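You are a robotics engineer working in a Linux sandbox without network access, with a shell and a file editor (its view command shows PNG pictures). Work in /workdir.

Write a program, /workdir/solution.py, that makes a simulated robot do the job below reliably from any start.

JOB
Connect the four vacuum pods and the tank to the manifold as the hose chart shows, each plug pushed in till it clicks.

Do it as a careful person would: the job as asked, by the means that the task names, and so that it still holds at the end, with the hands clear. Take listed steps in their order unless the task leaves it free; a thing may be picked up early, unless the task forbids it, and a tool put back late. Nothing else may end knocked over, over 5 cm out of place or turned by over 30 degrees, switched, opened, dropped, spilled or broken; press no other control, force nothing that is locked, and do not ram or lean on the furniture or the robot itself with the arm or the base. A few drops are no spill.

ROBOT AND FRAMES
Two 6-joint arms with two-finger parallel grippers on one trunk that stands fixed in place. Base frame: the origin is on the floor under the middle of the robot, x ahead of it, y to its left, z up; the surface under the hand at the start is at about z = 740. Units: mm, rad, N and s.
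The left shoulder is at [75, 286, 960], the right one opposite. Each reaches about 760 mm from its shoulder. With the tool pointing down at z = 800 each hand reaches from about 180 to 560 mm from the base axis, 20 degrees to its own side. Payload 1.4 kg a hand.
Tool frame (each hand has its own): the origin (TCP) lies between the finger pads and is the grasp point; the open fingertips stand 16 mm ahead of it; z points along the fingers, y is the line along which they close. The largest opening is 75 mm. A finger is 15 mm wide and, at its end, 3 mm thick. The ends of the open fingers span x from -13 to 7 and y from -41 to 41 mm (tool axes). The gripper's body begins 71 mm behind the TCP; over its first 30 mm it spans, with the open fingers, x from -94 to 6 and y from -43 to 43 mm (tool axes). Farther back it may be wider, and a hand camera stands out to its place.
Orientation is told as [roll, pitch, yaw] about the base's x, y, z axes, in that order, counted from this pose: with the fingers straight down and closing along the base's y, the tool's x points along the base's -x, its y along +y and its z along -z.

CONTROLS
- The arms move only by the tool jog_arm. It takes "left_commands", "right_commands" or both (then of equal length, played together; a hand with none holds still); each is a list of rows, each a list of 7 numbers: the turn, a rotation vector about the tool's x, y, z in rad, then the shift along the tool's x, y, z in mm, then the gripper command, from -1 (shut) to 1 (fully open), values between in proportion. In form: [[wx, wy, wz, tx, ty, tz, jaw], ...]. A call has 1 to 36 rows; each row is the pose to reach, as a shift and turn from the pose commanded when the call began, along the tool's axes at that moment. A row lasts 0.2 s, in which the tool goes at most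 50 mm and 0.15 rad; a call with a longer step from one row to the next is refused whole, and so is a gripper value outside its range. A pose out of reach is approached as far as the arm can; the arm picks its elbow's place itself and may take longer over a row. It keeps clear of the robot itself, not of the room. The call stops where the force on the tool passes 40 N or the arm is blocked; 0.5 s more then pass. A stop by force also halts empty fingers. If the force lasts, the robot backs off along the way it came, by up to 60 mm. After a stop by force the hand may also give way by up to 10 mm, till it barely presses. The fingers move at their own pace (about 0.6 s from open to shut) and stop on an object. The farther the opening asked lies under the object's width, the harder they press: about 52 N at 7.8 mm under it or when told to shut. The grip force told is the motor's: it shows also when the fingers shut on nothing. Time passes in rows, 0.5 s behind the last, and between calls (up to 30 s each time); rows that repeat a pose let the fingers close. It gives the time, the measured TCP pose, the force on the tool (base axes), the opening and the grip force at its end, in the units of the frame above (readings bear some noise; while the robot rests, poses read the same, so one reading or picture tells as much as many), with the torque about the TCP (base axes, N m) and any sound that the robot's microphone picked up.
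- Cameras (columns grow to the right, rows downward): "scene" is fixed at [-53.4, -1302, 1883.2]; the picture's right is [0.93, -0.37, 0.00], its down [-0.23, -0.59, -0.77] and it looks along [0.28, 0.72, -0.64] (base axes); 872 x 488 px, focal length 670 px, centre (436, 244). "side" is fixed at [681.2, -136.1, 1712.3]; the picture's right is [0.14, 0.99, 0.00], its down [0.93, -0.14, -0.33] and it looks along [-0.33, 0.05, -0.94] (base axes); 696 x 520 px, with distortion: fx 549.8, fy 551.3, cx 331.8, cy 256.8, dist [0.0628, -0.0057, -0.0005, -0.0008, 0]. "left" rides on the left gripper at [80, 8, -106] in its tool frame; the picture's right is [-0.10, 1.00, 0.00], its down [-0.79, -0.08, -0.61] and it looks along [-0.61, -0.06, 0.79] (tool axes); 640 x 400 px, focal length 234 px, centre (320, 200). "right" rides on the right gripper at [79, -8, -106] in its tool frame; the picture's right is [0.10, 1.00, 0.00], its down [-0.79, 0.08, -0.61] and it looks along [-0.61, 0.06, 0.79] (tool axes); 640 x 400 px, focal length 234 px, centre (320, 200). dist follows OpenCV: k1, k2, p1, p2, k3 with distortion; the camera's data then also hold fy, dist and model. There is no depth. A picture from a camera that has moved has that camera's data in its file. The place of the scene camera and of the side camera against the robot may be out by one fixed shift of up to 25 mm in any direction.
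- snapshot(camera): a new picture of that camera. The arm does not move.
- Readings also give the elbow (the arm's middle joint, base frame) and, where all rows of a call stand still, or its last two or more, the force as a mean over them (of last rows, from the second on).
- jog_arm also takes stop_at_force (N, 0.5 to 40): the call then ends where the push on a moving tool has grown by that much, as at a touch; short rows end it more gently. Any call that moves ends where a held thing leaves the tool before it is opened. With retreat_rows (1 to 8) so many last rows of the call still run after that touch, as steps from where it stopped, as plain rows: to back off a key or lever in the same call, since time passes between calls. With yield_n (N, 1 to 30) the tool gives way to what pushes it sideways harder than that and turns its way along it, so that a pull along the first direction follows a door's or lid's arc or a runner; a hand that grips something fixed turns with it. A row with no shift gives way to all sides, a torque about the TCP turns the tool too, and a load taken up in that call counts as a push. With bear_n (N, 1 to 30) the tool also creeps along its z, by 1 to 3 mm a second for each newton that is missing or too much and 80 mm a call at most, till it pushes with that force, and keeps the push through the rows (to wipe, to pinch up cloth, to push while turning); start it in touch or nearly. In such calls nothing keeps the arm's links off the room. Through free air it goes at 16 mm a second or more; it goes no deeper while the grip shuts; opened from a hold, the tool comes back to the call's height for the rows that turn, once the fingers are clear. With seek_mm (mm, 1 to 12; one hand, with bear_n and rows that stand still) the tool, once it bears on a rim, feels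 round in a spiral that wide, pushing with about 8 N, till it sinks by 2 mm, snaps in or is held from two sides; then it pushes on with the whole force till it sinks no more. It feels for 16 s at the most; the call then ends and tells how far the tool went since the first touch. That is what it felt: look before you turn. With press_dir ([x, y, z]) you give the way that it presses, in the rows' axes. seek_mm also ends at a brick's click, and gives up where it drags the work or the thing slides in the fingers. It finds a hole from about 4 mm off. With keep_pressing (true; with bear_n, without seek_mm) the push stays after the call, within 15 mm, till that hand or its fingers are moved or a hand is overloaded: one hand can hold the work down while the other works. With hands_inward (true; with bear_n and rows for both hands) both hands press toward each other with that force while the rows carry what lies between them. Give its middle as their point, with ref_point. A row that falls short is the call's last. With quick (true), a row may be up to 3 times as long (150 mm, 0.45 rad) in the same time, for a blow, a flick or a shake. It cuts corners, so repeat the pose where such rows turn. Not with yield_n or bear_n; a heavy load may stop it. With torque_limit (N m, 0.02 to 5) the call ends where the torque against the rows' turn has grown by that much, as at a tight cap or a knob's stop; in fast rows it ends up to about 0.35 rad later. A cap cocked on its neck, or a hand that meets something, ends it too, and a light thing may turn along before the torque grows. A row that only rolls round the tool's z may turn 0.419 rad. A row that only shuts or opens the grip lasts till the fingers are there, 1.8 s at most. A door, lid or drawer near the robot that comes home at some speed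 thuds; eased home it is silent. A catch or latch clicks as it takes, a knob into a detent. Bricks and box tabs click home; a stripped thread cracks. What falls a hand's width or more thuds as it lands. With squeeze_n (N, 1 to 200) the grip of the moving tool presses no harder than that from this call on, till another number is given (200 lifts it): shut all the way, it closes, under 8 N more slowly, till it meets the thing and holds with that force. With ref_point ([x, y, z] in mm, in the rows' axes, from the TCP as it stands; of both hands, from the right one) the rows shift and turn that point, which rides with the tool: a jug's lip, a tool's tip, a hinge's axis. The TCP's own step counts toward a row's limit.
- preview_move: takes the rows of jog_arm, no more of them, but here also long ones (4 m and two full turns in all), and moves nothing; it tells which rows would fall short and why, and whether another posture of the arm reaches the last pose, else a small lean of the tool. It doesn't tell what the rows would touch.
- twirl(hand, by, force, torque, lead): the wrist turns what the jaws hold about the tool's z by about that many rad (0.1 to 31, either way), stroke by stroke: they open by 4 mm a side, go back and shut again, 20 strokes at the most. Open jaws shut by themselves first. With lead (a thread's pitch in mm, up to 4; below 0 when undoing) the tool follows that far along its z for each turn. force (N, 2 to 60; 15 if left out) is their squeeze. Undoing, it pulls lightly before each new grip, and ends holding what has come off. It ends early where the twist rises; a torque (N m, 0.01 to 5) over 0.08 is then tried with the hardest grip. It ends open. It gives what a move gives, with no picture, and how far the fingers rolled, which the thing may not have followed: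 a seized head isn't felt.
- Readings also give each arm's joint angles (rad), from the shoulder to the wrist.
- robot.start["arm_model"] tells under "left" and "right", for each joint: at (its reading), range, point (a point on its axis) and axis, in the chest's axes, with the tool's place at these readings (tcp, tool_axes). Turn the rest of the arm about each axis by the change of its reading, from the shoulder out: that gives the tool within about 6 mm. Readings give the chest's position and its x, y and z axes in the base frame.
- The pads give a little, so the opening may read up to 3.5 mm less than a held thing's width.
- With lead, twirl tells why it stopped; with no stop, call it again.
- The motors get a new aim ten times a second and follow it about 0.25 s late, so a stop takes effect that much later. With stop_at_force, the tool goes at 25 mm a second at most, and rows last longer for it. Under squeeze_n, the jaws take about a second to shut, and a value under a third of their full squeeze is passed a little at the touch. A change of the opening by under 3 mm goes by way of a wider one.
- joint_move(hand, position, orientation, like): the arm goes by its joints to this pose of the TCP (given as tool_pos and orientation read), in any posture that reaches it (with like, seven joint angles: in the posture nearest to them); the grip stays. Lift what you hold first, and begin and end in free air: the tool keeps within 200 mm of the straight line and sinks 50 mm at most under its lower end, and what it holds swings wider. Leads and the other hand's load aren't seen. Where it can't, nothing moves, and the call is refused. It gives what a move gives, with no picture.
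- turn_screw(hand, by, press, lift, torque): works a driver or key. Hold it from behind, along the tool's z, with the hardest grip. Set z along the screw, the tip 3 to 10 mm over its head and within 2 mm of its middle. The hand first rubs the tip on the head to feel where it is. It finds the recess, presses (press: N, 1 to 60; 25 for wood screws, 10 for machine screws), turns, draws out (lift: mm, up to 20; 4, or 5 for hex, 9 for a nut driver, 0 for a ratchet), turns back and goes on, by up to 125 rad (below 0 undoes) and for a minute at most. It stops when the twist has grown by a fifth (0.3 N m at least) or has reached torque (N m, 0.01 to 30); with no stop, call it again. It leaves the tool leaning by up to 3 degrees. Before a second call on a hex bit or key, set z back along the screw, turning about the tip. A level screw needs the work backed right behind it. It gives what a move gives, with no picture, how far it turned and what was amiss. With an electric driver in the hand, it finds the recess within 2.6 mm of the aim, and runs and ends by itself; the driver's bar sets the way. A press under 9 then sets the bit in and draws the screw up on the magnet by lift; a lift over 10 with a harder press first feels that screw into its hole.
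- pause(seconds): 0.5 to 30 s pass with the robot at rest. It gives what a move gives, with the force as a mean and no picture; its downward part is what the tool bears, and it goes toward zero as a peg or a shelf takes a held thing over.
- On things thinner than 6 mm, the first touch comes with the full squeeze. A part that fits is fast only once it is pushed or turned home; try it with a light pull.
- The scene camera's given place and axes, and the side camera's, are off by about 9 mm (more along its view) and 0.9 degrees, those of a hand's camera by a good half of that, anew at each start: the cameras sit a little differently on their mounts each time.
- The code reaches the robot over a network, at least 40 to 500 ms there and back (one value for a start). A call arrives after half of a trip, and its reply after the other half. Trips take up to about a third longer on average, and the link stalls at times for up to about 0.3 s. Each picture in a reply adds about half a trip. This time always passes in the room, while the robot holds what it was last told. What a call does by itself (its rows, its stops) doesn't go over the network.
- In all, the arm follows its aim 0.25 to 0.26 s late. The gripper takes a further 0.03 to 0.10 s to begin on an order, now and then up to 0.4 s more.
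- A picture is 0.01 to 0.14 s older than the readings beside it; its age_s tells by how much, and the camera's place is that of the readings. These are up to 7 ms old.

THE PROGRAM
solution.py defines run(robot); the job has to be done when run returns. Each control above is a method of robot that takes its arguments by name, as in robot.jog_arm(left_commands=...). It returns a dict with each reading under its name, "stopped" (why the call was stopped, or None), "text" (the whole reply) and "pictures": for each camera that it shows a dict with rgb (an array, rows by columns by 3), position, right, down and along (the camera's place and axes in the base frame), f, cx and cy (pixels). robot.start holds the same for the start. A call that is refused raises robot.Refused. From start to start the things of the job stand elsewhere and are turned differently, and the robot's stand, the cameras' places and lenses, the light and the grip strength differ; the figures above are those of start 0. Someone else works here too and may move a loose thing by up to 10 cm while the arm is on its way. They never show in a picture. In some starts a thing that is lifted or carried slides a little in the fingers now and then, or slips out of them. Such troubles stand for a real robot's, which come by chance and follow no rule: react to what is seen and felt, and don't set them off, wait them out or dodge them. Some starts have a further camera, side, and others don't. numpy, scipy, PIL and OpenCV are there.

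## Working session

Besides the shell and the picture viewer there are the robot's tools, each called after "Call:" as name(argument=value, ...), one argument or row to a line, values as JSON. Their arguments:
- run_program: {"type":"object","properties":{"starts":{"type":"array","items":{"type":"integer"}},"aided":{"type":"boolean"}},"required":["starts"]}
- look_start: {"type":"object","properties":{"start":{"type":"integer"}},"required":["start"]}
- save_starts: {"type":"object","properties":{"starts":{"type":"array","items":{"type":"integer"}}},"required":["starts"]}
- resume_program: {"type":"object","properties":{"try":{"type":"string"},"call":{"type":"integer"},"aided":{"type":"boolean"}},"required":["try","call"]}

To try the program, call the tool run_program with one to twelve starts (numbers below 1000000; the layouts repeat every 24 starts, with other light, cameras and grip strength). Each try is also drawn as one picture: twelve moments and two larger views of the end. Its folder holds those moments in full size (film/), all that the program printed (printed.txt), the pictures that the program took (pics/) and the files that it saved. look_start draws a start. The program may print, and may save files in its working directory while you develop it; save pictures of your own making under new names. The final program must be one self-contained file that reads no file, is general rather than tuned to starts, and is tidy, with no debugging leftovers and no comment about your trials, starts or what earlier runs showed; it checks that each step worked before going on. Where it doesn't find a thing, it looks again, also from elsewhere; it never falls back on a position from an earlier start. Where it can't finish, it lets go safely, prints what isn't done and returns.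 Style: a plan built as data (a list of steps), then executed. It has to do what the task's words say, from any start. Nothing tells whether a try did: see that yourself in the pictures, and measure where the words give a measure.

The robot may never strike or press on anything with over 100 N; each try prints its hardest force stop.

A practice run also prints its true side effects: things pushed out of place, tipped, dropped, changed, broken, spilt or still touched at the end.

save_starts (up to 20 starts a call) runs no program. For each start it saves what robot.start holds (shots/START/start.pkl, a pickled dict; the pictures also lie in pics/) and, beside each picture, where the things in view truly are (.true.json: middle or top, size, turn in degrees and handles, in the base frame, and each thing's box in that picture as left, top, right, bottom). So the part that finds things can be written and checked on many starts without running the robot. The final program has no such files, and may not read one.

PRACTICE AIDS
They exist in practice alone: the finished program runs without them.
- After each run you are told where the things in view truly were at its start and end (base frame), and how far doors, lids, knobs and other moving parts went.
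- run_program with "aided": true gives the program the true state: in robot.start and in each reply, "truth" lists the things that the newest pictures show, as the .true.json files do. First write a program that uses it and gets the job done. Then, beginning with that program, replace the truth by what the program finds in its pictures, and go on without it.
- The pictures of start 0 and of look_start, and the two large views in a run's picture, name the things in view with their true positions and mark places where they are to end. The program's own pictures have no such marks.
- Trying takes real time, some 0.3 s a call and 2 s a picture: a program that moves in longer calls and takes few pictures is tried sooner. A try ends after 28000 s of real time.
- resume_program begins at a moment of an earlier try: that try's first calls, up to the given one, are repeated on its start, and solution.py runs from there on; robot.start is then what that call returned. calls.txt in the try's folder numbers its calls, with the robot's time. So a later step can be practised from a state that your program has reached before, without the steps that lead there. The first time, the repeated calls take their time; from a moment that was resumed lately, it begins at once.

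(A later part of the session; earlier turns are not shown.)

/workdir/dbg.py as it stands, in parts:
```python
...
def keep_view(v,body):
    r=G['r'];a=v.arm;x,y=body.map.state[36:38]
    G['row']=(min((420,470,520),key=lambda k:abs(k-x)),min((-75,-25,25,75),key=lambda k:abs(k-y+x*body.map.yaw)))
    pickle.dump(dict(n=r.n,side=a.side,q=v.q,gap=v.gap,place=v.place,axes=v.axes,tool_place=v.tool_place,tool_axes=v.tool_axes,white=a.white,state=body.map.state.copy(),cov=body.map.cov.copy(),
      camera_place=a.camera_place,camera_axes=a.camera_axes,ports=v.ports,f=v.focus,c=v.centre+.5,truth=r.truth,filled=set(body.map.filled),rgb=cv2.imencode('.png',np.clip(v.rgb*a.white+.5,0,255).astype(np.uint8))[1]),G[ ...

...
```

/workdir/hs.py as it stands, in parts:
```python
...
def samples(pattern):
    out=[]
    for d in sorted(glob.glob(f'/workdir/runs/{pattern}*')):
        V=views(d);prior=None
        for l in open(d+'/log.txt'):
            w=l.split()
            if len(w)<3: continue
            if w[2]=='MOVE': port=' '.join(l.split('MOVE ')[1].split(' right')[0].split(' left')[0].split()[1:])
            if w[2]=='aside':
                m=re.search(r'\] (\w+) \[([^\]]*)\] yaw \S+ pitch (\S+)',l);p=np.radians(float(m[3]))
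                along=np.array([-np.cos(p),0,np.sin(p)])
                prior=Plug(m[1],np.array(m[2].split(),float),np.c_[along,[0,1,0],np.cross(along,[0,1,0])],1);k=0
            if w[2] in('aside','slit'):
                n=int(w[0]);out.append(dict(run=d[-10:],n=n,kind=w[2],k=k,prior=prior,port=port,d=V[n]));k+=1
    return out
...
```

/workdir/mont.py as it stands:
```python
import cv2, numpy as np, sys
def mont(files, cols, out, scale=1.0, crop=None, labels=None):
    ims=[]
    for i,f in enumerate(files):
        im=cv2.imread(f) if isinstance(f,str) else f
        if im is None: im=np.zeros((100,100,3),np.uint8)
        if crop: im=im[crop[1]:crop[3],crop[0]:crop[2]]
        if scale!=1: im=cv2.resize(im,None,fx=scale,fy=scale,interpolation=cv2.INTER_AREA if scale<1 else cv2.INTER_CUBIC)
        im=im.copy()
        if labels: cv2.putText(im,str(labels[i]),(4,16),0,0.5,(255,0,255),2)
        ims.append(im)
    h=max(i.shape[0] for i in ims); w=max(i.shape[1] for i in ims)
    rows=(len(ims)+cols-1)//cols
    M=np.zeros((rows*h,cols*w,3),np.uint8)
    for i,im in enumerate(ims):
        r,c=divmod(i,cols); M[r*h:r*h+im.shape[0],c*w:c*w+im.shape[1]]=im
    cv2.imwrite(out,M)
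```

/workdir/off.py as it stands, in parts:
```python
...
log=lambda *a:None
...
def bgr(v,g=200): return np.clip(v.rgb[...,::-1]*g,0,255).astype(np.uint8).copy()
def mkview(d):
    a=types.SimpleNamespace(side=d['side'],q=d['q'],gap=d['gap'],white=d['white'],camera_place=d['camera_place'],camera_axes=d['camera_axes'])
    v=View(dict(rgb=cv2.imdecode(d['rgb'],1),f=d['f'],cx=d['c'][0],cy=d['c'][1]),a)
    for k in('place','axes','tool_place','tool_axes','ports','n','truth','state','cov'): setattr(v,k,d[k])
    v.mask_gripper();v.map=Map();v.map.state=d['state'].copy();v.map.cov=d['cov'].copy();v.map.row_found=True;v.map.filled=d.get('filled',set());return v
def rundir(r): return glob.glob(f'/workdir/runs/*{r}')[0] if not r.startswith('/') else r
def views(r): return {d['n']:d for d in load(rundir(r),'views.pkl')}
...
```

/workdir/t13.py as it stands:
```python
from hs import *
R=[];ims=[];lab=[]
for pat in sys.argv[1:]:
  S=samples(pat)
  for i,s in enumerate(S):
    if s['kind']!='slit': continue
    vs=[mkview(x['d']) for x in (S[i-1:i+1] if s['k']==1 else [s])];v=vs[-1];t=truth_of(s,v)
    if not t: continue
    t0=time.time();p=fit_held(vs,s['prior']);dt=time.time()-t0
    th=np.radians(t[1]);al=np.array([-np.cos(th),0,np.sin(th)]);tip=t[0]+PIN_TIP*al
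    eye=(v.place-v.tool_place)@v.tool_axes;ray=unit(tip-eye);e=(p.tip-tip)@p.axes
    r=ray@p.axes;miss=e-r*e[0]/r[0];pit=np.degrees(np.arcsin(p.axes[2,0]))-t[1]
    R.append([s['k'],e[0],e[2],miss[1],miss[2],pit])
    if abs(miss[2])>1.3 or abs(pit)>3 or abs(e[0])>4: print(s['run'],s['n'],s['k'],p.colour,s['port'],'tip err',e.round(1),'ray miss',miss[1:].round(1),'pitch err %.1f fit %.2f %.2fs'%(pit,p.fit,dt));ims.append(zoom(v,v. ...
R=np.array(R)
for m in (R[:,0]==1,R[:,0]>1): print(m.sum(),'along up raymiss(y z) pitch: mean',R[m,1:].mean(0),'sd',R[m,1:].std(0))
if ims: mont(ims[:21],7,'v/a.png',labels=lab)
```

```bash
cd /workdir && python sm.py 023 | sed -E 's/ low\(p[-0-9.]+ f([0-9.]+)\)/ f\1/; s/ => True//; s/ => False/ --/' | cut -c1-170
```

```text
== 023_start0
15@20 green POD 4 R f0.74 g14.4 off-3.0 |28 2 0 -1 t91 SNAP
38@53 green C R f0.66 g14.2 off-1.6 |51 1 0 -1 t91 SNAP
61@85 blue POD 2 L f0.77 g14.1 off0.09 |74 2 0 -1 t91 SNAP
84@117 blue D R f0.76 g14.2 off-1.6 |97 1 0 0 t90 SNAP
107@149 red A R f0.82 g13.9 off-2.9 |120 1 0 -1 t91 SNAP
130@182 red POD 3 R f0.79 g14.1 off-3.2 |143 3 0 -1 t91 SNAP
153@215 black TANK R Piece LAY f0.80 g6.00 --
166@243 black TANK R f0.69 g14.0 off-0.0 |179! 3 1 -1 t92 SNAP
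189@277 black IN R f0.64 g14.3 off-0.8 |202! 2 0 -1 t91 SNAP
212@310 yellow POD 1 R Piece LAY f0.83 g5.10 --
225@334 yellow POD 1 L f0.84 g13.9 off-0.1 |238 2 0 0 t91 SNAP
248@364 yellow B L f0.83 g14.3 off0.58 |261 0 0 -1 t91 SNAP
 271 399 END [] 12
== 023_start1
15@22 green POD 4 R f0.64 g14.1 off-1.5 |28! 0 -1 -2 t91 SNAP
38@60 green C R f0.71 g13.9 off-2.1 |51! 0 0 -1 t91 SNAP
61@96 red POD 3 R f0.79 g14.4 off-2.3 |74 3 0 -1 t93 SNAP
84@133 red A L f0.84 g13.9 off0.89 |97 -1 1 -5 t91 x-1,2,-8,t90 x-1,2,-10,t89 MISS |109 -1 0 -6 t91 x-1,1,-9,t90 x-1,1,-10,t89 |121 1 0 -1 t91 SNAP
131@209 black TANK R f0.63 g13.9 off-4.8 RE-5.5 |148! 7 0 0 t91 STOPF SNAP
158@249 black IN R f0.67 g14.3 off-8.0 RE-5.8 |175 2 0 -1 t91 SNAP
185@292 blue POD 2 L f0.75 g14.3 off-0.8 |198! 4 -1 -1 t91 SNAP
208@329 blue D R Piece LAY f0.64 g6.70 MISS --
227@357 blue D L Piece LAY f0.60 g5.20 MISS --
241@383 blue D R high:None --
247@392 blue D R high:None --
253@400 blue D R high:None --
259@410 blue D L Piece LAY f0.75 g4.60 MISS MISS --
272@431 blue D R Piece LAY high:None --
278@442 blue D R Piece LAY high:None --
284@452 blue D R Piece LAY high:None --
290@463 blue D L Piece LAY high:None --
296@473 yellow POD 1 R Piece LAY f0.85 g4.30 MISS --
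315@505 blue D L Piece LAY high:None --
321@516 yellow POD 1 L f0.83 g14.0 off0.65 |334 4 0 -1 t91 SNAP
344@554 yellow B L MISS f0.85 g14.2 off1.59 |357 1 1 -1 t91 SNAP
367@590 blue D R Piece LAY high:None --
373@600 blue D R Piece LAY high:None --
379@611 blue D R Piece LAY high:None --
385@621 blue D R Piece LAY high:None --
391@632 blue D R Piece LAY high:None --
397@642 blue D R Piece LAY high:None --
403@653 blue D R Piece LAY high:None --
409@663 blue D R Piece LAY high:None --
415@674 blue D R Piece LAY high:None --
421@684 blue D R Piece LAY high:None --
427@695 blue D R Piece LAY high:None --
 MISS 433 706 END ['D'] 32
== 023_start3
15@23 green POD 4 R f0.66 g13.9 off-3.8 |28 2 0 -1 t90 SNAP
38@62 green C R f0.71 g13.9 off-3.8 |51 0 0 0 t91 SNAP
61@103 blue POD 2 L f0.79 g14.2 off-1.2 |74! 2 0 0 t91 SNAP
84@140 blue D R f0.53 g13.8 off-15. RE-0.1 |101! 4 0 0 t90 SNAP
111@183 red A R f0.80 g14.1 off4.78 RE3.34 |128! 0 0 0 t90 SNAP
138@228 red POD 3 R f0.80 g14.3 off-3.5 |151 1 0 -2 t90 STOPF x1,0,-1,t89 SNAP
162@269 black TANK R Piece LAY f0.81 g4.50 MISS --
175@298 black TANK R high:None --
181@311 black TANK R high:None --
187@325 black IN L LAY high:None --
193@338 black TANK R Piece LAY f0.81 g4.80 --
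206@362 black IN L LAY high:None --
212@375 black TANK R high:None --
218@388 black IN R Piece LAY f0.78 g4.40 --
231@414 black IN R LAY high:None --
237@426 yellow POD 1 R Piece LAY STOPr MISS f0.86 g4.50 --
251@456 yellow POD 1 L f0.81 g14.5 off-1.4 |264 2 0 0 t90 SNAP
274@495 yellow B L f0.83 g13.9 off-1.2 |287 2 0 0 t90 SNAP
297@535 black TANK R Piece LAY f0.79 g5.10 MISS MISS --
310@559 black TANK R f0.69 g14.2 off-0.3 |323! 7 1 0 t89 SNAP
333@601 black IN R f0.73 g14.3 off1.01 |346 0 -1 -2 t91 SNAP
 356 641 END [] 21
== 023_start5
15@20 green POD 4 R f0.71 g14.3 off-3.1 |28 1 0 0 t89 SNAP
38@53 green C L f0.77 g14.2 off-2.0 |51 -1 3 -4 t91 x-1,3,-4,t90 x-1,4,-5,t89 |63 -1 0 -5 t90 x-1,1,-10,t89 x-1,1,-10,t89 |75 0 0 0 t90 SNAP
85@121 red POD 3 R f0.54 g13.6 off-9.7 RE0.48 |102 2 0 -1 t91 SNAP
112@168 red A L f0.78 g14.3 off-2.6 |125 0 -1 -2 t91 SNAP
138@203 black IN L f0.62 g14.1 off-10. RE-3.1 |155! 1 -1 -2 t91 SNAP
168@245 black TANK R Piece LAY f0.80 g5.00 MISS MISS --
    181 OUT black z529
    184 OUT black z531
184@281 black TANK R Piece LAY MISS f0.65 g0.00 --
    196 OUT black z531
196@300 black TANK R high:None --
    202 OUT black z531
202@311 black TANK R high:None --
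    208 OUT black z531
208@324 black TANK R Piece LAY high:None --
    214 OUT black z531
214@335 black TANK R Piece LAY high:None --
    220 OUT black z531
    223 OUT black z531
223@350 black TANK R Piece LAY MISS high:None --
    229 OUT black z531
229@362 black TANK R Piece LAY high:None --
    235 OUT black z531
235@374 black TANK R Piece LAY STOPr --
    242 OUT black z531
    245 OUT black z531
245@391 black TANK R Piece LAY f0.66 g0.30 --
    257 OUT black z531
257@412 black TANK R high:None --
    263 OUT black z531
    266 OUT black z531
266@427 blue POD 2 L f0.80 g14.3 off-2.0 |279 1 0 -1 t91 SNAP
    289 OUT black z531
    292 OUT black z531
292@476 blue D L high:None --
    298 OUT black z531
    301 OUT black z531
301@493 blue D R Piece LAY high:None --
    307 OUT black z531
    310 OUT black z531
310@506 blue D R Piece LAY f0.62 g4.30 POP MISS --
    323 OUT black z518
323@528 blue D R Piece LAY f0.79 g4.60 --
    336 OUT black z508
    339 OUT black z508
339@554 blue D L high:None --
    345 OUT black z508
    348 OUT black z508
348@572 blue D L high:None --
    354 OUT black z508
    357 OUT black z508
357@589 blue D L Piece LAY f0.82 g4.30 MISS THUD, --
    370 OUT black z8 black z157
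370@609 blue D L f0.78 g14.0 off1.28 |383 1 0 -1 t91 SNAP
    393 OUT black z7 black z157
393@644 black TANK R Piece LAY high:None --
    399 OUT black z7 black z157
399@672 yellow POD 1 L f0.78 g14.6 off-13. RE0.94 POP, |416! 0 0 6 t99 x0,0,3,t98 x0,-1,0,t98 MISS |428 0 3 4 t100 x0,2,2,t99 x0,1,-1,t98 |440! 0 2 3 t100 x0,1,-1,t99 x4,
 453 749 END ['POD 1', 'B', 'TANK'] 27
== 023_start10
18@23 green POD 4 R f0.63 g14.2 off-2.3 |31 0 0 -1 t92 SNAP
41@58 green C L f0.68 g14.0 off-4.1 |54 1 0 -1 t93 SNAP
64@93 red A L f0.78 g14.3 off-6.5 RE2.02 |81 2 0 -1 t93 SNAP
94@135 red POD 3 R f0.80 g14.3 off-1.2 |107 4 1 -1 t92 SNAP
117@168 blue POD 2 L Piece LAY f0.79 g5.00 --
130@189 blue POD 2 L f0.74 g14.3 off-2.8 |143! 3 0 0 t91 SNAP
153@223 blue D L f0.58 g14.2 off-1.5 |166! -5 1 0 t91 x7,0,-1,t93 x7,0,-1,t92 |178! -6 4 -2 t90 x7,0,-1,t92 x7,0,-1,t92 |190! -2 0 1 t90 x7,0,-1,t92 x7,0,0,t90 --
203@304 blue D R f0.68 g14.3 off-0.9 |216 -1 1 -2 t90 SNAP
226@336 black TANK R Piece LAY high:None --
232@350 black TANK R Piece LAY f0.79 g8.50 --
    245 OUT yellow z724
245@384 black IN R Piece LAY f0.79 g4.10 MISS --
    258 OUT yellow z724
258@406 black TANK R f0.65 g13.6 off1.45 |271 0 0 -3 t91 SNAP
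    281 OUT yellow z725
281@441 black IN R f0.63 g14.2 off-4.6 RE0.15 |298 2 0 -2 t93 SNAP
    308 OUT yellow z725
    311 OUT yellow z725
311@484 yellow POD 1 L Piece LAY f0.53 g5.00 POP, MISS MISS --
    324 OUT yellow z725
    327 OUT yellow z725
327@529 yellow POD 1 R Piece LAY f0.88 g4.60 --
340@572 yellow B L f0.76 g14.0 off-2.1 |353 -1 0 -6 t89 x-1,1,-8,t88 x-1,1,-9,t87 |365 -1 0 -7 t89 x-1,1,-10,t88 x-1,0,-10,t88 |377 1 0 0 t90 SNAP
387@645 yellow POD 1 L f0.79 g14.2 off0.05 |400 -1 0 -5 t90 x-1,0,-8,t89 x-1,0,-8,t89 |412 -1 0 -7 t90 x-1,0,-7,t88 x-1,0,-9,t88 |424 2 0 0 t91 SNAP
 434 718 END [] 17
== 023_start14
15@25 green POD 4 R f0.66 g13.9 off0.95 |28 2 0 0 t90 SNAP
38@64 green C L f0.75 g14.1 off-0.8 |51 -1 2 -4 t91 x-1,3,-5,t90 x-1,3,-7,t89 |63 -1 1 -6 t90 x-1,1,-8,t89 x-1,1,-9,t89 MISS |75 0 -1 -1 t90 SNAP
85@146 black TANK R f0.56 STOPF g14.5 off3.43 |98! 4 0 -3 t97 SNAP MISS
108@184 black IN R f0.79 g14.0 off0.23 |121 2 0 -1 t91 SNAP
131@224 red A L Piece LAY f0.85 g4.80 MISS --
    145 OUT C dx6
145@247 red A L Piece LAY f0.60 g0.00 MISS --
    157 OUT C dx6
157@269 blue POD 2 R Piece LAY f0.73 g4.50 STOPr MISS --
    171 OUT C dx6
171@297 red A L high:None --
    177 OUT C dx6
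177@307 red POD 3 R Piece LAY f0.82 g8.10 --
    190 OUT C dx6
190@335 red A L Piece LAY high:None --
    196 OUT C dx6
196@348 red POD 3 R Piece LAY f0.45 g5.50 MISS --
    209 OUT C dx6
    212 OUT C dx6
212@377 red POD 3 L Piece LAY f0.83 g4.20 MISS --
    225 OUT red z583 C dx6
    228 OUT red z583 C dx6
    231 OUT red z583 C dx6
231@411 red A R Piece LAY f0.87 g4.30 POP, --
    244 OUT red z458 C dx6
244@437 yellow POD 1 L LAY f0.82 STOPF MISS --
    254 OUT red z458 C dx6
254@458 yellow POD 1 R Piece LAY f0.61 g4.00 THUD, --
    267 OUT red z23 red z7 yellow z505 C dx6 blue z547
    270 OUT red z23 red z7 yellow z505 C dx6 blue z547
    273 OUT red z23 red z7 yellow z505 C dx6 blue z547
273@498 blue D L f0.71 g14.5 off-1.1 |286 -1 1 -5 t91 x-1,1,-8,t89 x-1,1,-9,t89 MISS |298 2 0 -1 t91 SNAP
    308 OUT red z23 red z7 yellow z427 C dx6 blue z527
    311 OUT red z24 red z7 yellow z427 C dx6 blue z527
    314 OUT red z23 red z7 yellow z427 C dx6 blue z527
314@565 blue POD 2 R Piece LAY high:None MISS --
    320 OUT red z23 red z7 yellow z427 C dx6 blue z527
    323 OUT red z23 red z7 yellow z427 C dx6 blue z527
    326 OUT red z23 red z7 yellow z427 C dx6 blue z527
326@591 yellow B R Piece LAY f0.82 g7.40 MISS --
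    339 OUT red z23 red z7 yellow z384 C dx6 blue z529
    342 OUT red z23 red z7 yellow z380 C dx6 blue z528
    345 OUT red z23 red z7 yellow z379 C dx6 blue z528
345@634 blue POD 2 R Piece LAY high:None --
    351 OUT red z23 red z7 yellow z379 C dx6 blue z528
    354 OUT red z23 red z7 yellow z379 C dx6 blue z528
    357 OUT red z23 red z7 yellow z379 C dx6 blue z528
357@660 blue POD 2 R Piece LAY high:None --
    363 OUT red z23 red z7 yellow z379 C dx6 blue z528
    366 OUT red z23 red z7 yellow z379 C dx6 blue z528
    369 OUT red z23 red z7 yellow z379 C dx6 blue z528
369@685 yellow B R Piece LAY high:None --
    375 OUT red z23 red z7 yellow z379 C dx6 blue z528
    378 OUT red z23 red z7 yellow z379 C dx6 blue z528
    381 OUT red z23 red z7 yellow z379 C dx6 blue z528
381@712 blue POD 2 R Piece LAY MISS high:None --
 MISS 388 732 END ['POD 1', 'POD 2', 'A', 'B', 'POD 3'] 22
== 023_start17
15@17 green POD 4 R f0.73 g14.2 off-1.7 |28 2 0 0 t89 SNAP
38@49 green C R f0.73 g14.0 off1.47 |51 1 0 0 t90 SNAP
61@79 red POD 3 R f0.77 g14.2 off-2.2 |74 1 0 0 t89 SNAP
84@109 red A L f0.79 g14.0 off-2.1 |97 0 0 -1 t92 SNAP
107@139 blue POD 2 L f0.73 g14.1 off-4.3 |120 2 0 0 t91 SNAP
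130@168 blue D R Piece LAY f0.83 g4.90 --
143@186 blue D R f0.71 g13.9 off2.28 |156 -2 -1 -1 t90 SNAP
166@214 black TANK R f0.46 g14.3 off-3.8 |179 0 0 0 t90 x3,0,0,t90 x3,0,0,t90 |191 1 0 0 t91 x3,0,0,t90 STOPF x3,0,-1,t91 |203 0 0 0 t90 x3,0,0,t90 x3,0,0,t90 --
    216 OUT black z7 black z8
    219 OUT black z7 black z8
    222 OUT black z7 black z8
222@291 yellow POD 1 R LAY STOPr --
    229 OUT black z7 black z8
    232 OUT black z7 black z8
    235 OUT black z7 black z8
235@310 yellow POD 1 R Piece LAY f0.86 g5.00 MISS --
    248 OUT black z7 black z8
    251 OUT black z7 black z8
    254 OUT black z7 black z8
254@341 yellow POD 1 L f0.77 g13.9 off-2.7 |267 1 0 -1 t90 SNAP
    277 OUT black z7 black z8
277@369 yellow B L f0.77 g13.9 off2.08 |290 1 0 -1 t92 SNAP
    300 OUT black z7 black z8
    303 OUT black z7 black z8
    306 OUT black z7 black z8
    309 OUT black z7 black z8
 312 417 END ['IN', 'TANK'] 12
== 023_start20
15@21 red A L f0.76 g13.8 off-1.0 |28 3 50 0 t91 SNAP
38@56 red POD 3 L f0.79 g14.2 off-1.3 |51 0 50 0 t91 SNAP
61@92 blue POD 2 L f0.76 g14.1 off-4.4 |74 3 50 0 t90 SNAP
84@129 blue D R Piece LAY f0.70 g4.40 --
97@154 blue D L f0.72 g14.0 off0.44 |110! 1 5 0 t91 SNAP
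120@186 green POD 4 L LAY f0.73 g13.9 --
133@211 green POD 4 R f0.74 g14.5 off-2.7 |146 3 -50 0 t90 SNAP
162@253 green C R Piece LAY f0.71 g5.20 POP MISS --
175@277 green C L f0.48 g13.6 off-13. RE0.79 |192! 6 5 -1 t91 STOPF SNAP
202@312 black TANK R Piece LAY f0.77 g6.40 --
215@341 black TANK R f0.71 g14.0 off-0.1 |228 4 -49 -1 t91 SNAP
238@374 black IN R f0.75 g14.1 off-1.9 |251 1 5 0 t90 SNAP
261@410 yellow POD 1 L f0.82 g14.1 off0.64 |274! 0 50 -2 t95 SNAP
284@446 yellow B L f0.77 g13.7 off-0.5 |297 2 5 -1 t91 SNAP
 307 484 END [] 14
```

```bash
cd /workdir && sed -i 's/(-75,-25,25,75)/(-125,-75,-25,25,75,125)/' dbg.py hs.py && cat > pv.py <<'E'
"""pv.py 023/1:208,210 ... whole views, upright"""
from off import *
ims=[];lab=[];k=1
for a in sys.argv[1:]:
    r,ns=a.split(':');V=views(r.replace('/','_start'))
    for n in ns.split(','):
        n=min(m for m in V if m>=int(n));v=mkview(V[n]);ims.append(cv2.resize(bgr(v)[::-1,::-1][90:].copy(),None,fx=.8,fy=.8,interpolation=cv2.INTER_AREA));lab.append(f'{r[4:]}:{n}{v.arm.side[0]}')
mont(ims,3,'v/a.png',labels=lab)
E
cat > lg.py <<'E'
"""lg.py 023/1 a b : log lines"""
import sys,glob
for l in open(glob.glob('/workdir/runs/'+sys.argv[1].replace('/','_start'))[0]+'/log.txt'):
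    w=l.split()
    if w[0].isdigit() and int(sys.argv[2])<=int(w[0])<=int(sys.argv[3]) and w[2] not in('near','down','RESULT','aside'): print(l.strip().replace(' pitch 0.0 fit 1.00','').replace('array','').replace('  ',' ')[:230])
E
python lg.py 023/1 206 262; python pv.py 023/1:207,210,212,226,229,231,240,243,274
```

```text
208 329 seen yellow (203 175 91 1.00) (273 -342 -80 0.52); blue (330 -206 -56 1.00)
208 329 moves [('D', 5.0, -12, ''), ('B', 37.9, 23, ''), ('D', 4.7, -12, 'lay')]
208 329 MOVE blue D right Piece blue [ 304.7 -169.9 745.0] yaw -55.7 TO blue [302.8 -42.0 750.4] yaw -42.7
210 334 high blue [ 305.6 -169.4 745.0] yaw -55.7 pitch 0.0 fit 0.72 (0.15, 0, 0, False)
212 336 low blue [ 306.4 -168.8 745.0] yaw -61.4 pitch 0.0 fit 0.64 0.18 TRUE 327 -209 747 t90
215 341 gap 6.70
215 341 resync right [ -3.1 -0.2  5.5 -81.0 -6.1 22.7]
216 344 MISS [('right', ([294.0, -33.9, 760.6, -0.7,  0.2,  0.0]), ([14.5, -3.7, 2.5]))]
217 345 resync right [ 3.2  8.2  7.9  7.1 -66.0 17.6]
218 347 resync right [ -1.8 -9.6 -19.7 57.6 -23.2  8.5]
221 350 seen yellow (271 -343 -79 0.98)
221 350 resync right [ -5.3  8.0 -35.5 44.6 -16.5 -8.2]
224 354 seen yellow (271 -343 -79 0.98)
227 357 seen yellow (269 -340 -79 1.00) (201 172 92 0.85)
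227 357 moves [('B', 34.1, 24, ''), ('D', 6.3, -10, 'lay')]
227 357 MOVE blue D left Piece blue [273.5 -90.0 745.0] yaw -52.3 TO blue [270.5 63.2 750.4] yaw -96.1
227 357 resync right [ -8.8  6.4 -30.8 49.6 12.3 -7.3]
229 363 high blue [275.8 -88.1 745.0] yaw -75.2 pitch 0.0 fit 0.60 (0.15, 0, 0, False)
231 366 low blue [273.9 -88.6 745.0] yaw -69.4 pitch 0.0 fit 0.60 0.29 TRUE 359 -102 755 t59
234 370 gap 5.20
235 374 MISS [('left', ([271.8, 75.1, 760.6, -1.7,  0.1,  0.0]), ([ 20.8, -40.2,  2.2]))]
235 374 resync left [ -1.7  2.6 14.7 146.6 57.4 -11.2]
237 376 resync left [ 1.1 -12.8 16.5 -82.6 10.8 -10.7]
238 378 resync right [ -8.9 20.1 -50.0 51.6 -1.7 -3.7]
238 378 resync left [ 2.7 -44.0 43.0 -56.8 -1.5 -6.3]
241 383 seen yellow (272 -344 -79 1.00); blue (369 -77 17 0.92)
241 383 moves [('D', 0.5, -8, ''), ('B', 5.0, 19, '')]
241 383 MOVE blue D right Plug blue [368.8 -77.4 747.6] yaw 17.3 pitch 1.3 fit 0.92
241 383 resync right [ 1.5 23.6 -45.4 33.7  4.3 11.1]
241 383 resync left [-20.6 -61.2 81.5 -68.9 -44.1 -17.6]
243 387 high None None
244 389 resync right [ -2.6 -8.3 -27.0 66.2  3.0 14.6]
244 389 resync left [-48.9 -5.2 47.6 -51.6 -69.8 -62.5]
247 392 seen yellow (272 -343 -79 0.90); blue (367 -76 18 0.92)
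247 392 moves [('D', 3.9, -6, ''), ('B', 5.0, 19, '')]
247 392 MOVE blue D right Plug blue [366.9 -76.5 747.6] yaw 18.0 pitch 1.1 fit 0.92
247 392 resync left [-25.4 -29.9 45.3 -54.5 -34.8 -18.0]
249 396 high None None
250 398 resync right [ -5.3 -8.8 -22.7 47.2  2.2 16.2]
250 398 resync left [-46.2 -8.3 47.4 -43.3 -33.7 -45.0]
253 400 seen yellow (271 -344 -79 0.95); blue (367 -77 16 0.90)
253 400 moves [('D', 7.2, -4, ''), ('B', 5.0, 19, ''), ('D', 7.2, -4, 'lay')]
253 400 MOVE blue D right Plug blue [367.4 -76.7 747.5] yaw 16.2 pitch 1.1 fit 0.90
253 400 resync right [-11.7 21.6 -48.4 37.2 -22.3 -10.5]
253 400 resync left [-26.9 -20.2 37.8 -50.8 -36.3 -17.1]
255 405 high None None
256 407 resync right [ -1.3 -6.1 -20.4 43.3  1.3 18.2]
256 407 resync left [-34.5  0.4 41.4 -39.2 -31.9 -35.0]
259 410 seen yellow (272 -343 -78 0.97); blue (366 -76 19 0.89)
259 410 moves [('D', 12.8, -2, ''), ('B', 5.0, 19, ''), ('D', 7.2, -2, 'lay')]
259 410 MOVE blue D left Piece blue [300.8 -62.1 745.0] yaw -61.1 TO blue [275.0 -0.3 750.4] yaw -75.8
259 410 resync left [-23.1 -21.6 34.0 -45.2 -34.1 -9.0]
261 415 high blue [305.2 -59.7 745.0] yaw -66.8 pitch 0.0 fit 0.79 (0.15, 0, 0, False)
261 415 resync left [ -4.1 -21.6 24.0 -43.2 -15.0 -15.8]
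```

View /workdir/v/a.png

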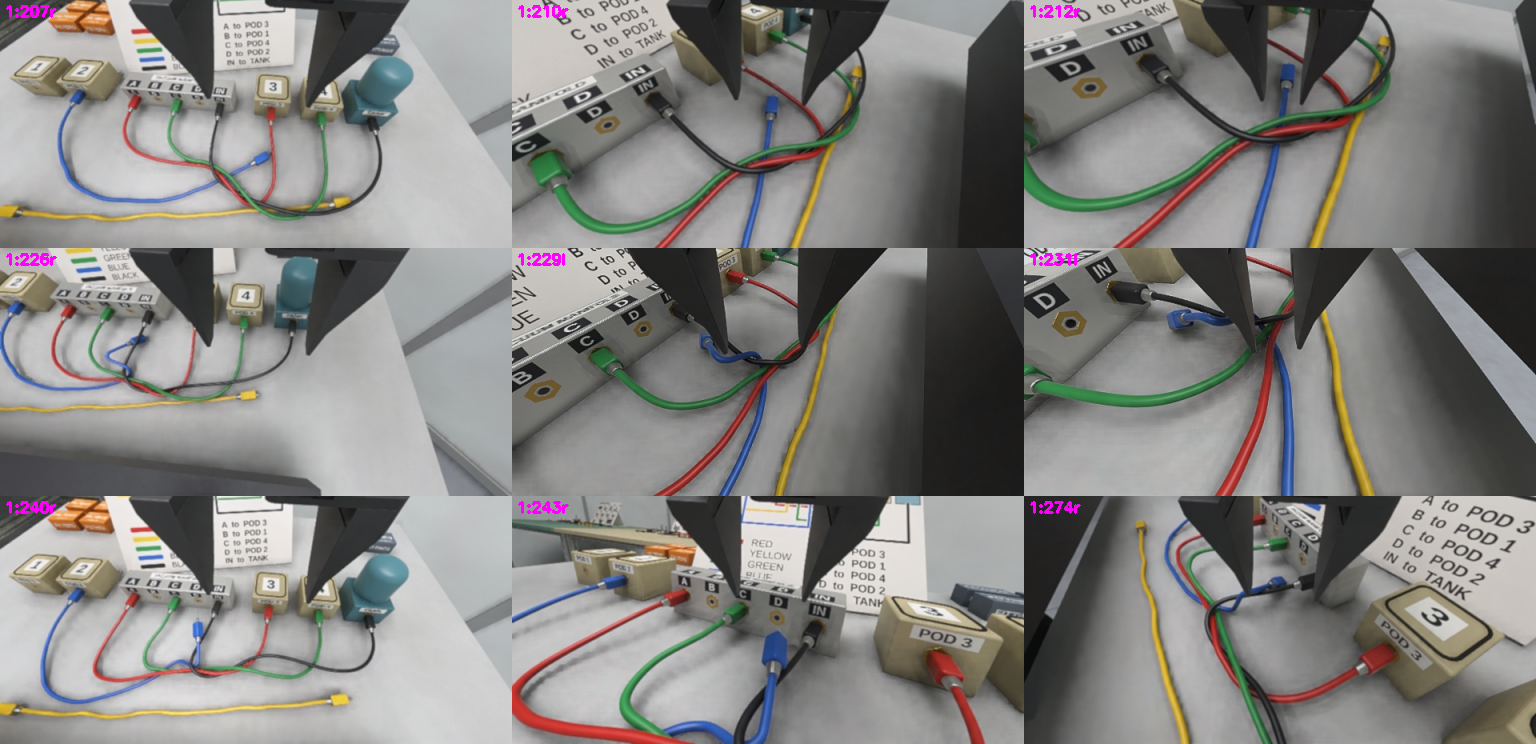

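```bash
cd /workdir && python lg.py 023/5 166 182 | grep -v resync; python lg.py 023/20 156 175 | grep -v resync;  python lg.py 023/10 224 246 | grep -v resync; python lg.py 023/10 311 322 | grep -v resync; python pv.py 023/5:167,168,170,181 023/20:158,159,164,174 023/10:231,234,244,310,311,313,323
```

```text
168 245 seen yellow (389 30 72 1.00) (423 -474 -73 0.98); blue (330 -154 -116 1.00) (426 349 84 1.00); black (462 316 55 0.83)
168 245 moves [('POD 1', 7.1, 13, ''), ('B', 10.4, 13, ''), ('POD 2', 0.7, 18, ''), ('D', 2.1, 18, ''), ('TANK', 6.1, -12, 'lay')]
168 245 MOVE black TANK right Piece black [391.5 213.7 745.0] yaw 55.2 TO black [ 279.5 -282.6 750.4] yaw -68.1
170 260 high black [389.9 214.8 745.0] yaw 60.9 pitch 0.0 fit 0.83 (0.5, 0, 0, False)
172 262 low black [389.9 214.8 745.0] yaw 60.9 pitch 0.0 fit 0.80 0.00 TRUE 461 323 748 t87
175 265 gap 5.00
176 271 MISS [('right', ([ 275.1, -271.5, 761.1,  -1.2,  0.5,  -0.0]), ([-20.3, -6.1, -5.8]))]
178 274 MISS [('right', ([ 245.7, -281.7, 880.0,  -1.1,  0.5,  -0.1]), ([12.7, 1.4, -7.7]))]
181 278 seen yellow (392 29 72 0.97) (421 -474 -72 0.78); blue (426 353 82 0.81) OUT black z529
156 246 seen yellow (248 -269 -84 1.00) (238 255 90 1.00); black (239 -71 -88 0.85) (358 435 70 0.70)
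159 250 seen yellow (248 -269 -84 1.00) (238 255 90 1.00); black (359 432 70 0.87) (239 -71 -88 0.85)
162 253 seen yellow (248 -269 -84 1.00) (238 255 90 1.00); black (359 432 70 0.87) (239 -71 -88 0.85) (154 229 -89 0.72)
162 253 moves [('IN', 28.8, 21, ''), ('POD 1', 3.4, 28, ''), ('B', 30.6, 28, ''), ('C', 6.2, -12, 'lay')]
162 253 MOVE green C right Piece green [292.6 166.6 745.0] yaw 84.9 TO green [268.9 38.9 750.4] yaw 68.1
164 260 high green [290.6 166.7 745.0] yaw 90.6 pitch 0.0 fit 0.78 (0.15, 0, 0, False)
166 262 low green [287.6 166.7 745.0] yaw 90.6 pitch 0.0 fit 0.71 0.32 TRUE 322 282 747 t90
169 266 gap 5.20
170 270 HEARD pop
172 274 MISS [('right', ([262.1, 28.4, 880.0,  1.2,  0.2,  0.0]), ([ 1.7,  3.4, -12.6]))]
175 277 seen yellow (246 -264 -77 1.00) (238 255 89 1.00); green (316 182 63 1.00); black (356 432 68 0.84) (226 -72 -88 0.63)
175 277 moves [('C', 0.0, -10, ''), ('IN', 29.6, 22, ''), ('POD 1', 3.4, 28, ''), ('B', 30.6, 28, '')]
175 277 MOVE green C left Plug green [315.7 181.8 747.3] yaw 62.6 pitch -0.6 fit 1.00
226 336 seen yellow (250 107 100 1.00) (353 -404 -72 0.80); black (311 386 86 0.87) (296 -134 -89 0.83)
226 336 moves [('IN', 17.6, 27, ''), ('B', 23.9, 27, ''), ('IN', 19.5, 27, 'lay'), ('TANK', 4.7, 27, 'lay'), ('POD 1', 10.5, 27, 'lay'), ('B', 29.3, 27, 'lay')]
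226 336 MOVE black TANK right Piece black [290.0 -90.7 745.0] yaw -75.9 TO black [ 369.3 -341.9 750.4] yaw -42.7
228 345 high black [289.0 -90.9 745.0] yaw -81.7 pitch 0.0 fit 0.82 None
232 350 seen yellow (250 107 100 1.00) (354 -408 -73 0.72); black (296 -135 -87 0.85) (311 385 87 0.80)
232 350 moves [('IN', 17.7, 27, ''), ('B', 23.9, 27, ''), ('IN', 19.6, 27, 'lay'), ('POD 1', 11.3, 27, 'lay'), ('B', 29.4, 27, 'lay'), ('TANK', 7.7, 29, 'lay')]
232 350 MOVE black TANK right Piece black [283.3 -59.5 745.0] yaw -77.6 TO black [ 371.5 -299.8 750.4] yaw -75.8
234 362 high black [286.2 -58.9 745.0] yaw -77.6 pitch 0.0 fit 0.82 (0.15, 0, 0, True)
236 364 low black [286.2 -58.9 745.0] yaw -77.6 pitch 0.0 fit 0.79 0.12 TRUE 301 -134 747 t90
239 372 gap 8.50
245 384 seen yellow (312 -137 110 1.00); black (298 144 98 0.82) (385 -369 -78 0.80) OUT yellow z724
245 384 moves [('IN', 7.5, 22, ''), ('TANK', 2.3, 26, ''), ('IN', 5.3, 22, 'lay')]
245 384 MOVE black IN right Piece black [306.5 68.3 745.0] yaw 93.5 TO black [345.8 38.3 750.4] yaw 52.8
311 484 seen yellow (285 -142 114 1.00) (347 -634 -95 0.50) OUT yellow z725
311 484 moves [('B', 12.5, 25, ''), ('POD 1', 6.4, 25, 'lay')]
311 484 MOVE yellow POD 1 left Piece yellow [ 333.2 -255.7 745.0] yaw 104.6 TO yellow [362.8 232.3 750.4] yaw 91.0
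313 507 high yellow [ 339.0 -254.2 745.0] yaw 104.6 pitch 0.0 fit 0.66 (0.5, 0, 0.3, True)
315 509 low yellow [ 335.1 -255.2 745.0] yaw 110.4 pitch 0.0 fit 0.53 0.42 TRUE 291 -143 747 t90
318 514 gap 5.00
319 519 HEARD pop, pop
319 519 MISS [('left', ([362.6, 244.3, 761.1, -1.6,  0.5, -0.0]), ([-12.6, -3.8, -4.3]))]
321 522 MISS [('left', ([340.3, 239.6, 880.0, -1.5,  0.5, -0.1]), ([15.8, 2.0, -2.1]))]
```

View /workdir/v/a.png

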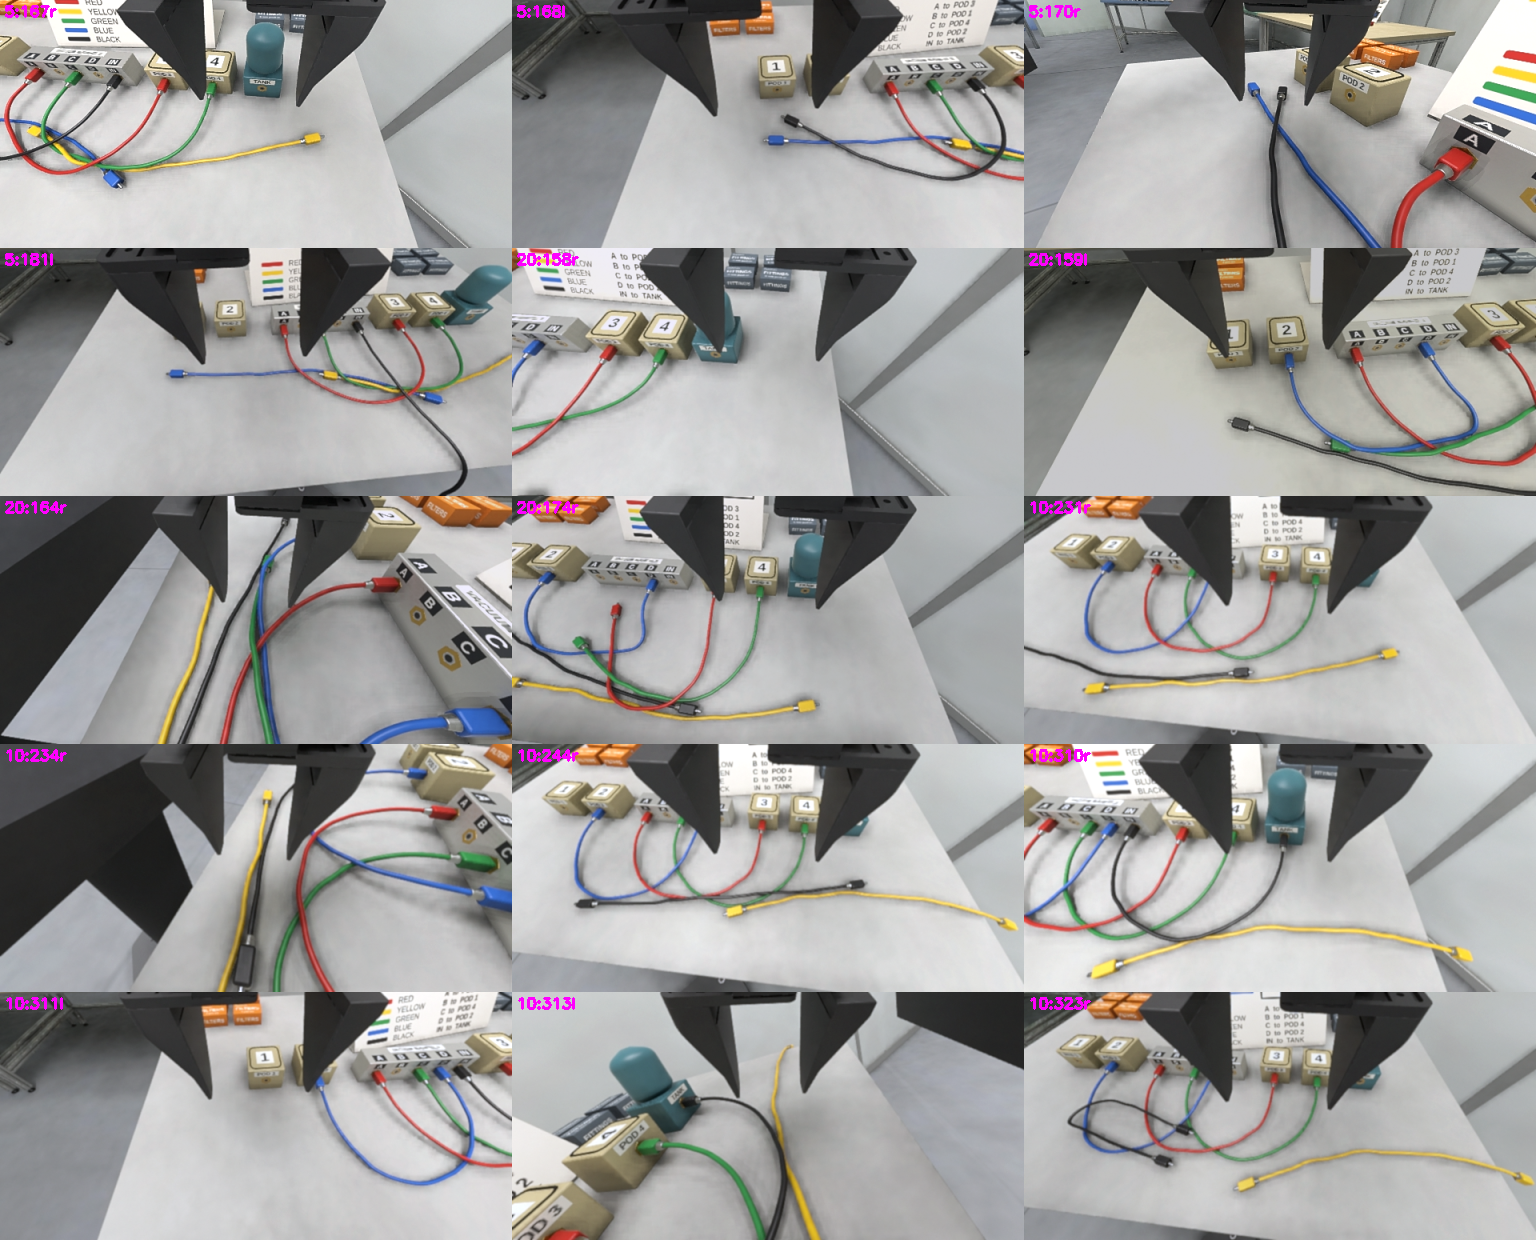

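```bash
cd /workdir
python t13.py 023 | cut -c1-150 | tail -42; python lg.py 023/1 86 121 | grep -E "grip|slit"; python lg.py 023/10 342 377 | grep -E "grip|slit|resync"
```

```text
023_start0 202 1 black IN tip err [ 1.30 -0.10 -1.70] ray miss [-0.20 -1.40] pitch err 0.8 fit 0.29 0.06s
023_start1 74 1 red POD 3 tip err [-3.60  0.10 -0.60] ray miss [ 0.30 -1.50] pitch err 2.4 fit 0.30 0.06s
023_start1 148 1 black TANK tip err [-5.40 -1.20 -0.00] ray miss [-0.90 -0.90] pitch err 1.1 fit 0.23 0.07s
023_start1 175 1 black IN tip err [-2.90 -0.30 -0.30] ray miss [-0.20 -1.30] pitch err 0.4 fit 0.22 0.07s
23_start10 143 1 blue POD 2 tip err [-2.80 -0.50 -1.00] ray miss [-0.60 -1.90] pitch err 1.3 fit 0.15 0.09s
23_start10 166 1 blue D tip err [10.30 -1.00 -2.80] ray miss [-0.30  0.00] pitch err -0.2 fit 0.14 0.09s
23_start10 178 1 blue D tip err [ 8.40 -1.30 -2.60] ray miss [-0.80 -0.30] pitch err -0.8 fit 0.14 0.07s
23_start10 190 1 blue D tip err [ 8.20 -1.00 -2.60] ray miss [-0.50 -0.40] pitch err 0.1 fit 0.14 0.06s
23_start10 424 1 yellow POD 1 tip err [-1.40  0.10 -1.10] ray miss [ 0.00 -1.50] pitch err 1.6 fit 0.21 0.06s
23_start14 98 1 black TANK tip err [-6.40 -0.90  0.80] ray miss [-0.70 -0.30] pitch err 0.9 fit 0.32 0.06s
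23_start17 179 1 black TANK tip err [ 5.20  0.10 -0.90] ray miss [0.00 0.10] pitch err -0.5 fit 0.26 0.07s
23_start20 228 1 black TANK tip err [-2.20 -0.20 -1.00] ray miss [-0.10 -1.40] pitch err 0.1 fit 0.31 0.06s
023_start3 101 1 blue D tip err [-4.80  0.10  0.00] ray miss [ 0.30 -1.00] pitch err 0.9 fit 0.38 0.07s
023_start3 323 1 black TANK tip err [-5.20 -0.90 -0.30] ray miss [-0.60 -1.00] pitch err -2.0 fit 0.32 0.07s
023_start5 416 1 yellow POD 1 tip err [ -0.50  -0.70 -15.50] ray miss [ -0.70 -15.60] pitch err 17.7 fit 0.18 0.09s
023_start5 428 1 yellow POD 1 tip err [  0.80  -2.20 -10.50] ray miss [ -2.20 -10.30] pitch err 9.5 fit 0.23 0.09s
023_start5 440 1 yellow POD 1 tip err [  0.00  -1.40 -11.40] ray miss [ -1.40 -11.30] pitch err 9.8 fit 0.25 0.09s
89 along up raymiss(y z) pitch: mean [-0.12 -0.76 -0.20 -0.77  0.57] sd [2.65 2.34 0.49 2.30 2.46]
0 along up raymiss(y z) pitch: mean [nan nan nan nan nan] sd [nan nan nan nan nan]
92 145 grip red [-4.6 0.0 15.2] yaw -180.0 pitch 36.3 fit 0.84 -> red [-4.6 -0.2 15.4] yaw 180.0 pitch 36.8 fit 0.39 0.89
97 154 slit True 6 [421.7 68.6 771.0] red [-4.3 -0.2 15.2] yaw 180.0 pitch 37.1 fit 0.42 [-41.3  3.6 -1.8] REL -40 5 -3 t92
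109 174 slit True 6 [421.9 68.4 771.0] red [-4.1 -0.2 15.0] yaw 180.0 pitch 36.8 fit 0.45 [-42.1  4.2 -2.7] REL -41 5 -4 t92
121 194 slit True 6 [421.9 68.4 771.0] red [-4.0 -0.2 15.1] yaw 180.0 pitch 37.3 fit 0.44 [-41.4  3.1 -1.8] REL -40 4 -4 t92
348 584 grip yellow [ 1.2 -0.0 16.9] yaw -180.0 pitch 36.9 fit 0.76 -> yellow [ 1.0 -0.1 16.8] yaw 180.0 pitch 39.2 fit 0.25 -2.18
353 592 slit True 1 [517.9 72.9 771.0] yellow [ 1.2 -0.1 16.1] yaw 180.0 pitch 37.9 fit 0.21 [-42.4  6.0  0.3] REL -43 7 0 t92
353 592 resync left [ 0.8 10.7 -15.2 40.1 -14.3 -2.0]
365 611 slit True 1 [517.9 73.0 771.0] yellow [ 1.8 -0.1 15.5] yaw 180.0 pitch 38.4 fit 0.22 [-41.0  5.1 -0.8] REL -41 6 -2 t90
374 627 resync left [ 8.1  5.1 -16.1 45.1  2.2 21.4]
377 630 slit True 1 [517.9 72.9 771.0] yellow [ 2.4 -0.1 15.2] yaw 180.0 pitch 39.4 fit 0.21 [-40.1  2.8  1.4] REL -39 3 1 t91/workdir/t13.py:16: RuntimeWarning: Mean of empty slice.
  for m in (R[:,0]==1,R[:,0]>1): print(m.sum(),'along up raymiss(y z) pitch: mean',R[m,1:].mean(0),'sd',R[m,1:].std(0))
numpy/_core/_methods.py:136: RuntimeWarning: invalid value encountered in divide
  ret = um.true_divide(
numpy/_core/_methods.py:222: RuntimeWarning: Degrees of freedom <= 0 for slice
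  ret = _var(a, axis=axis, dtype=dtype, out=out, ddof=ddof,
numpy/_core/_methods.py:180: RuntimeWarning: invalid value encountered in divide
  arrmean = um.true_divide(arrmean, div, out=arrmean,
numpy/_core/_methods.py:211: RuntimeWarning: invalid value encountered in divide
  ret = um.true_divide(
```

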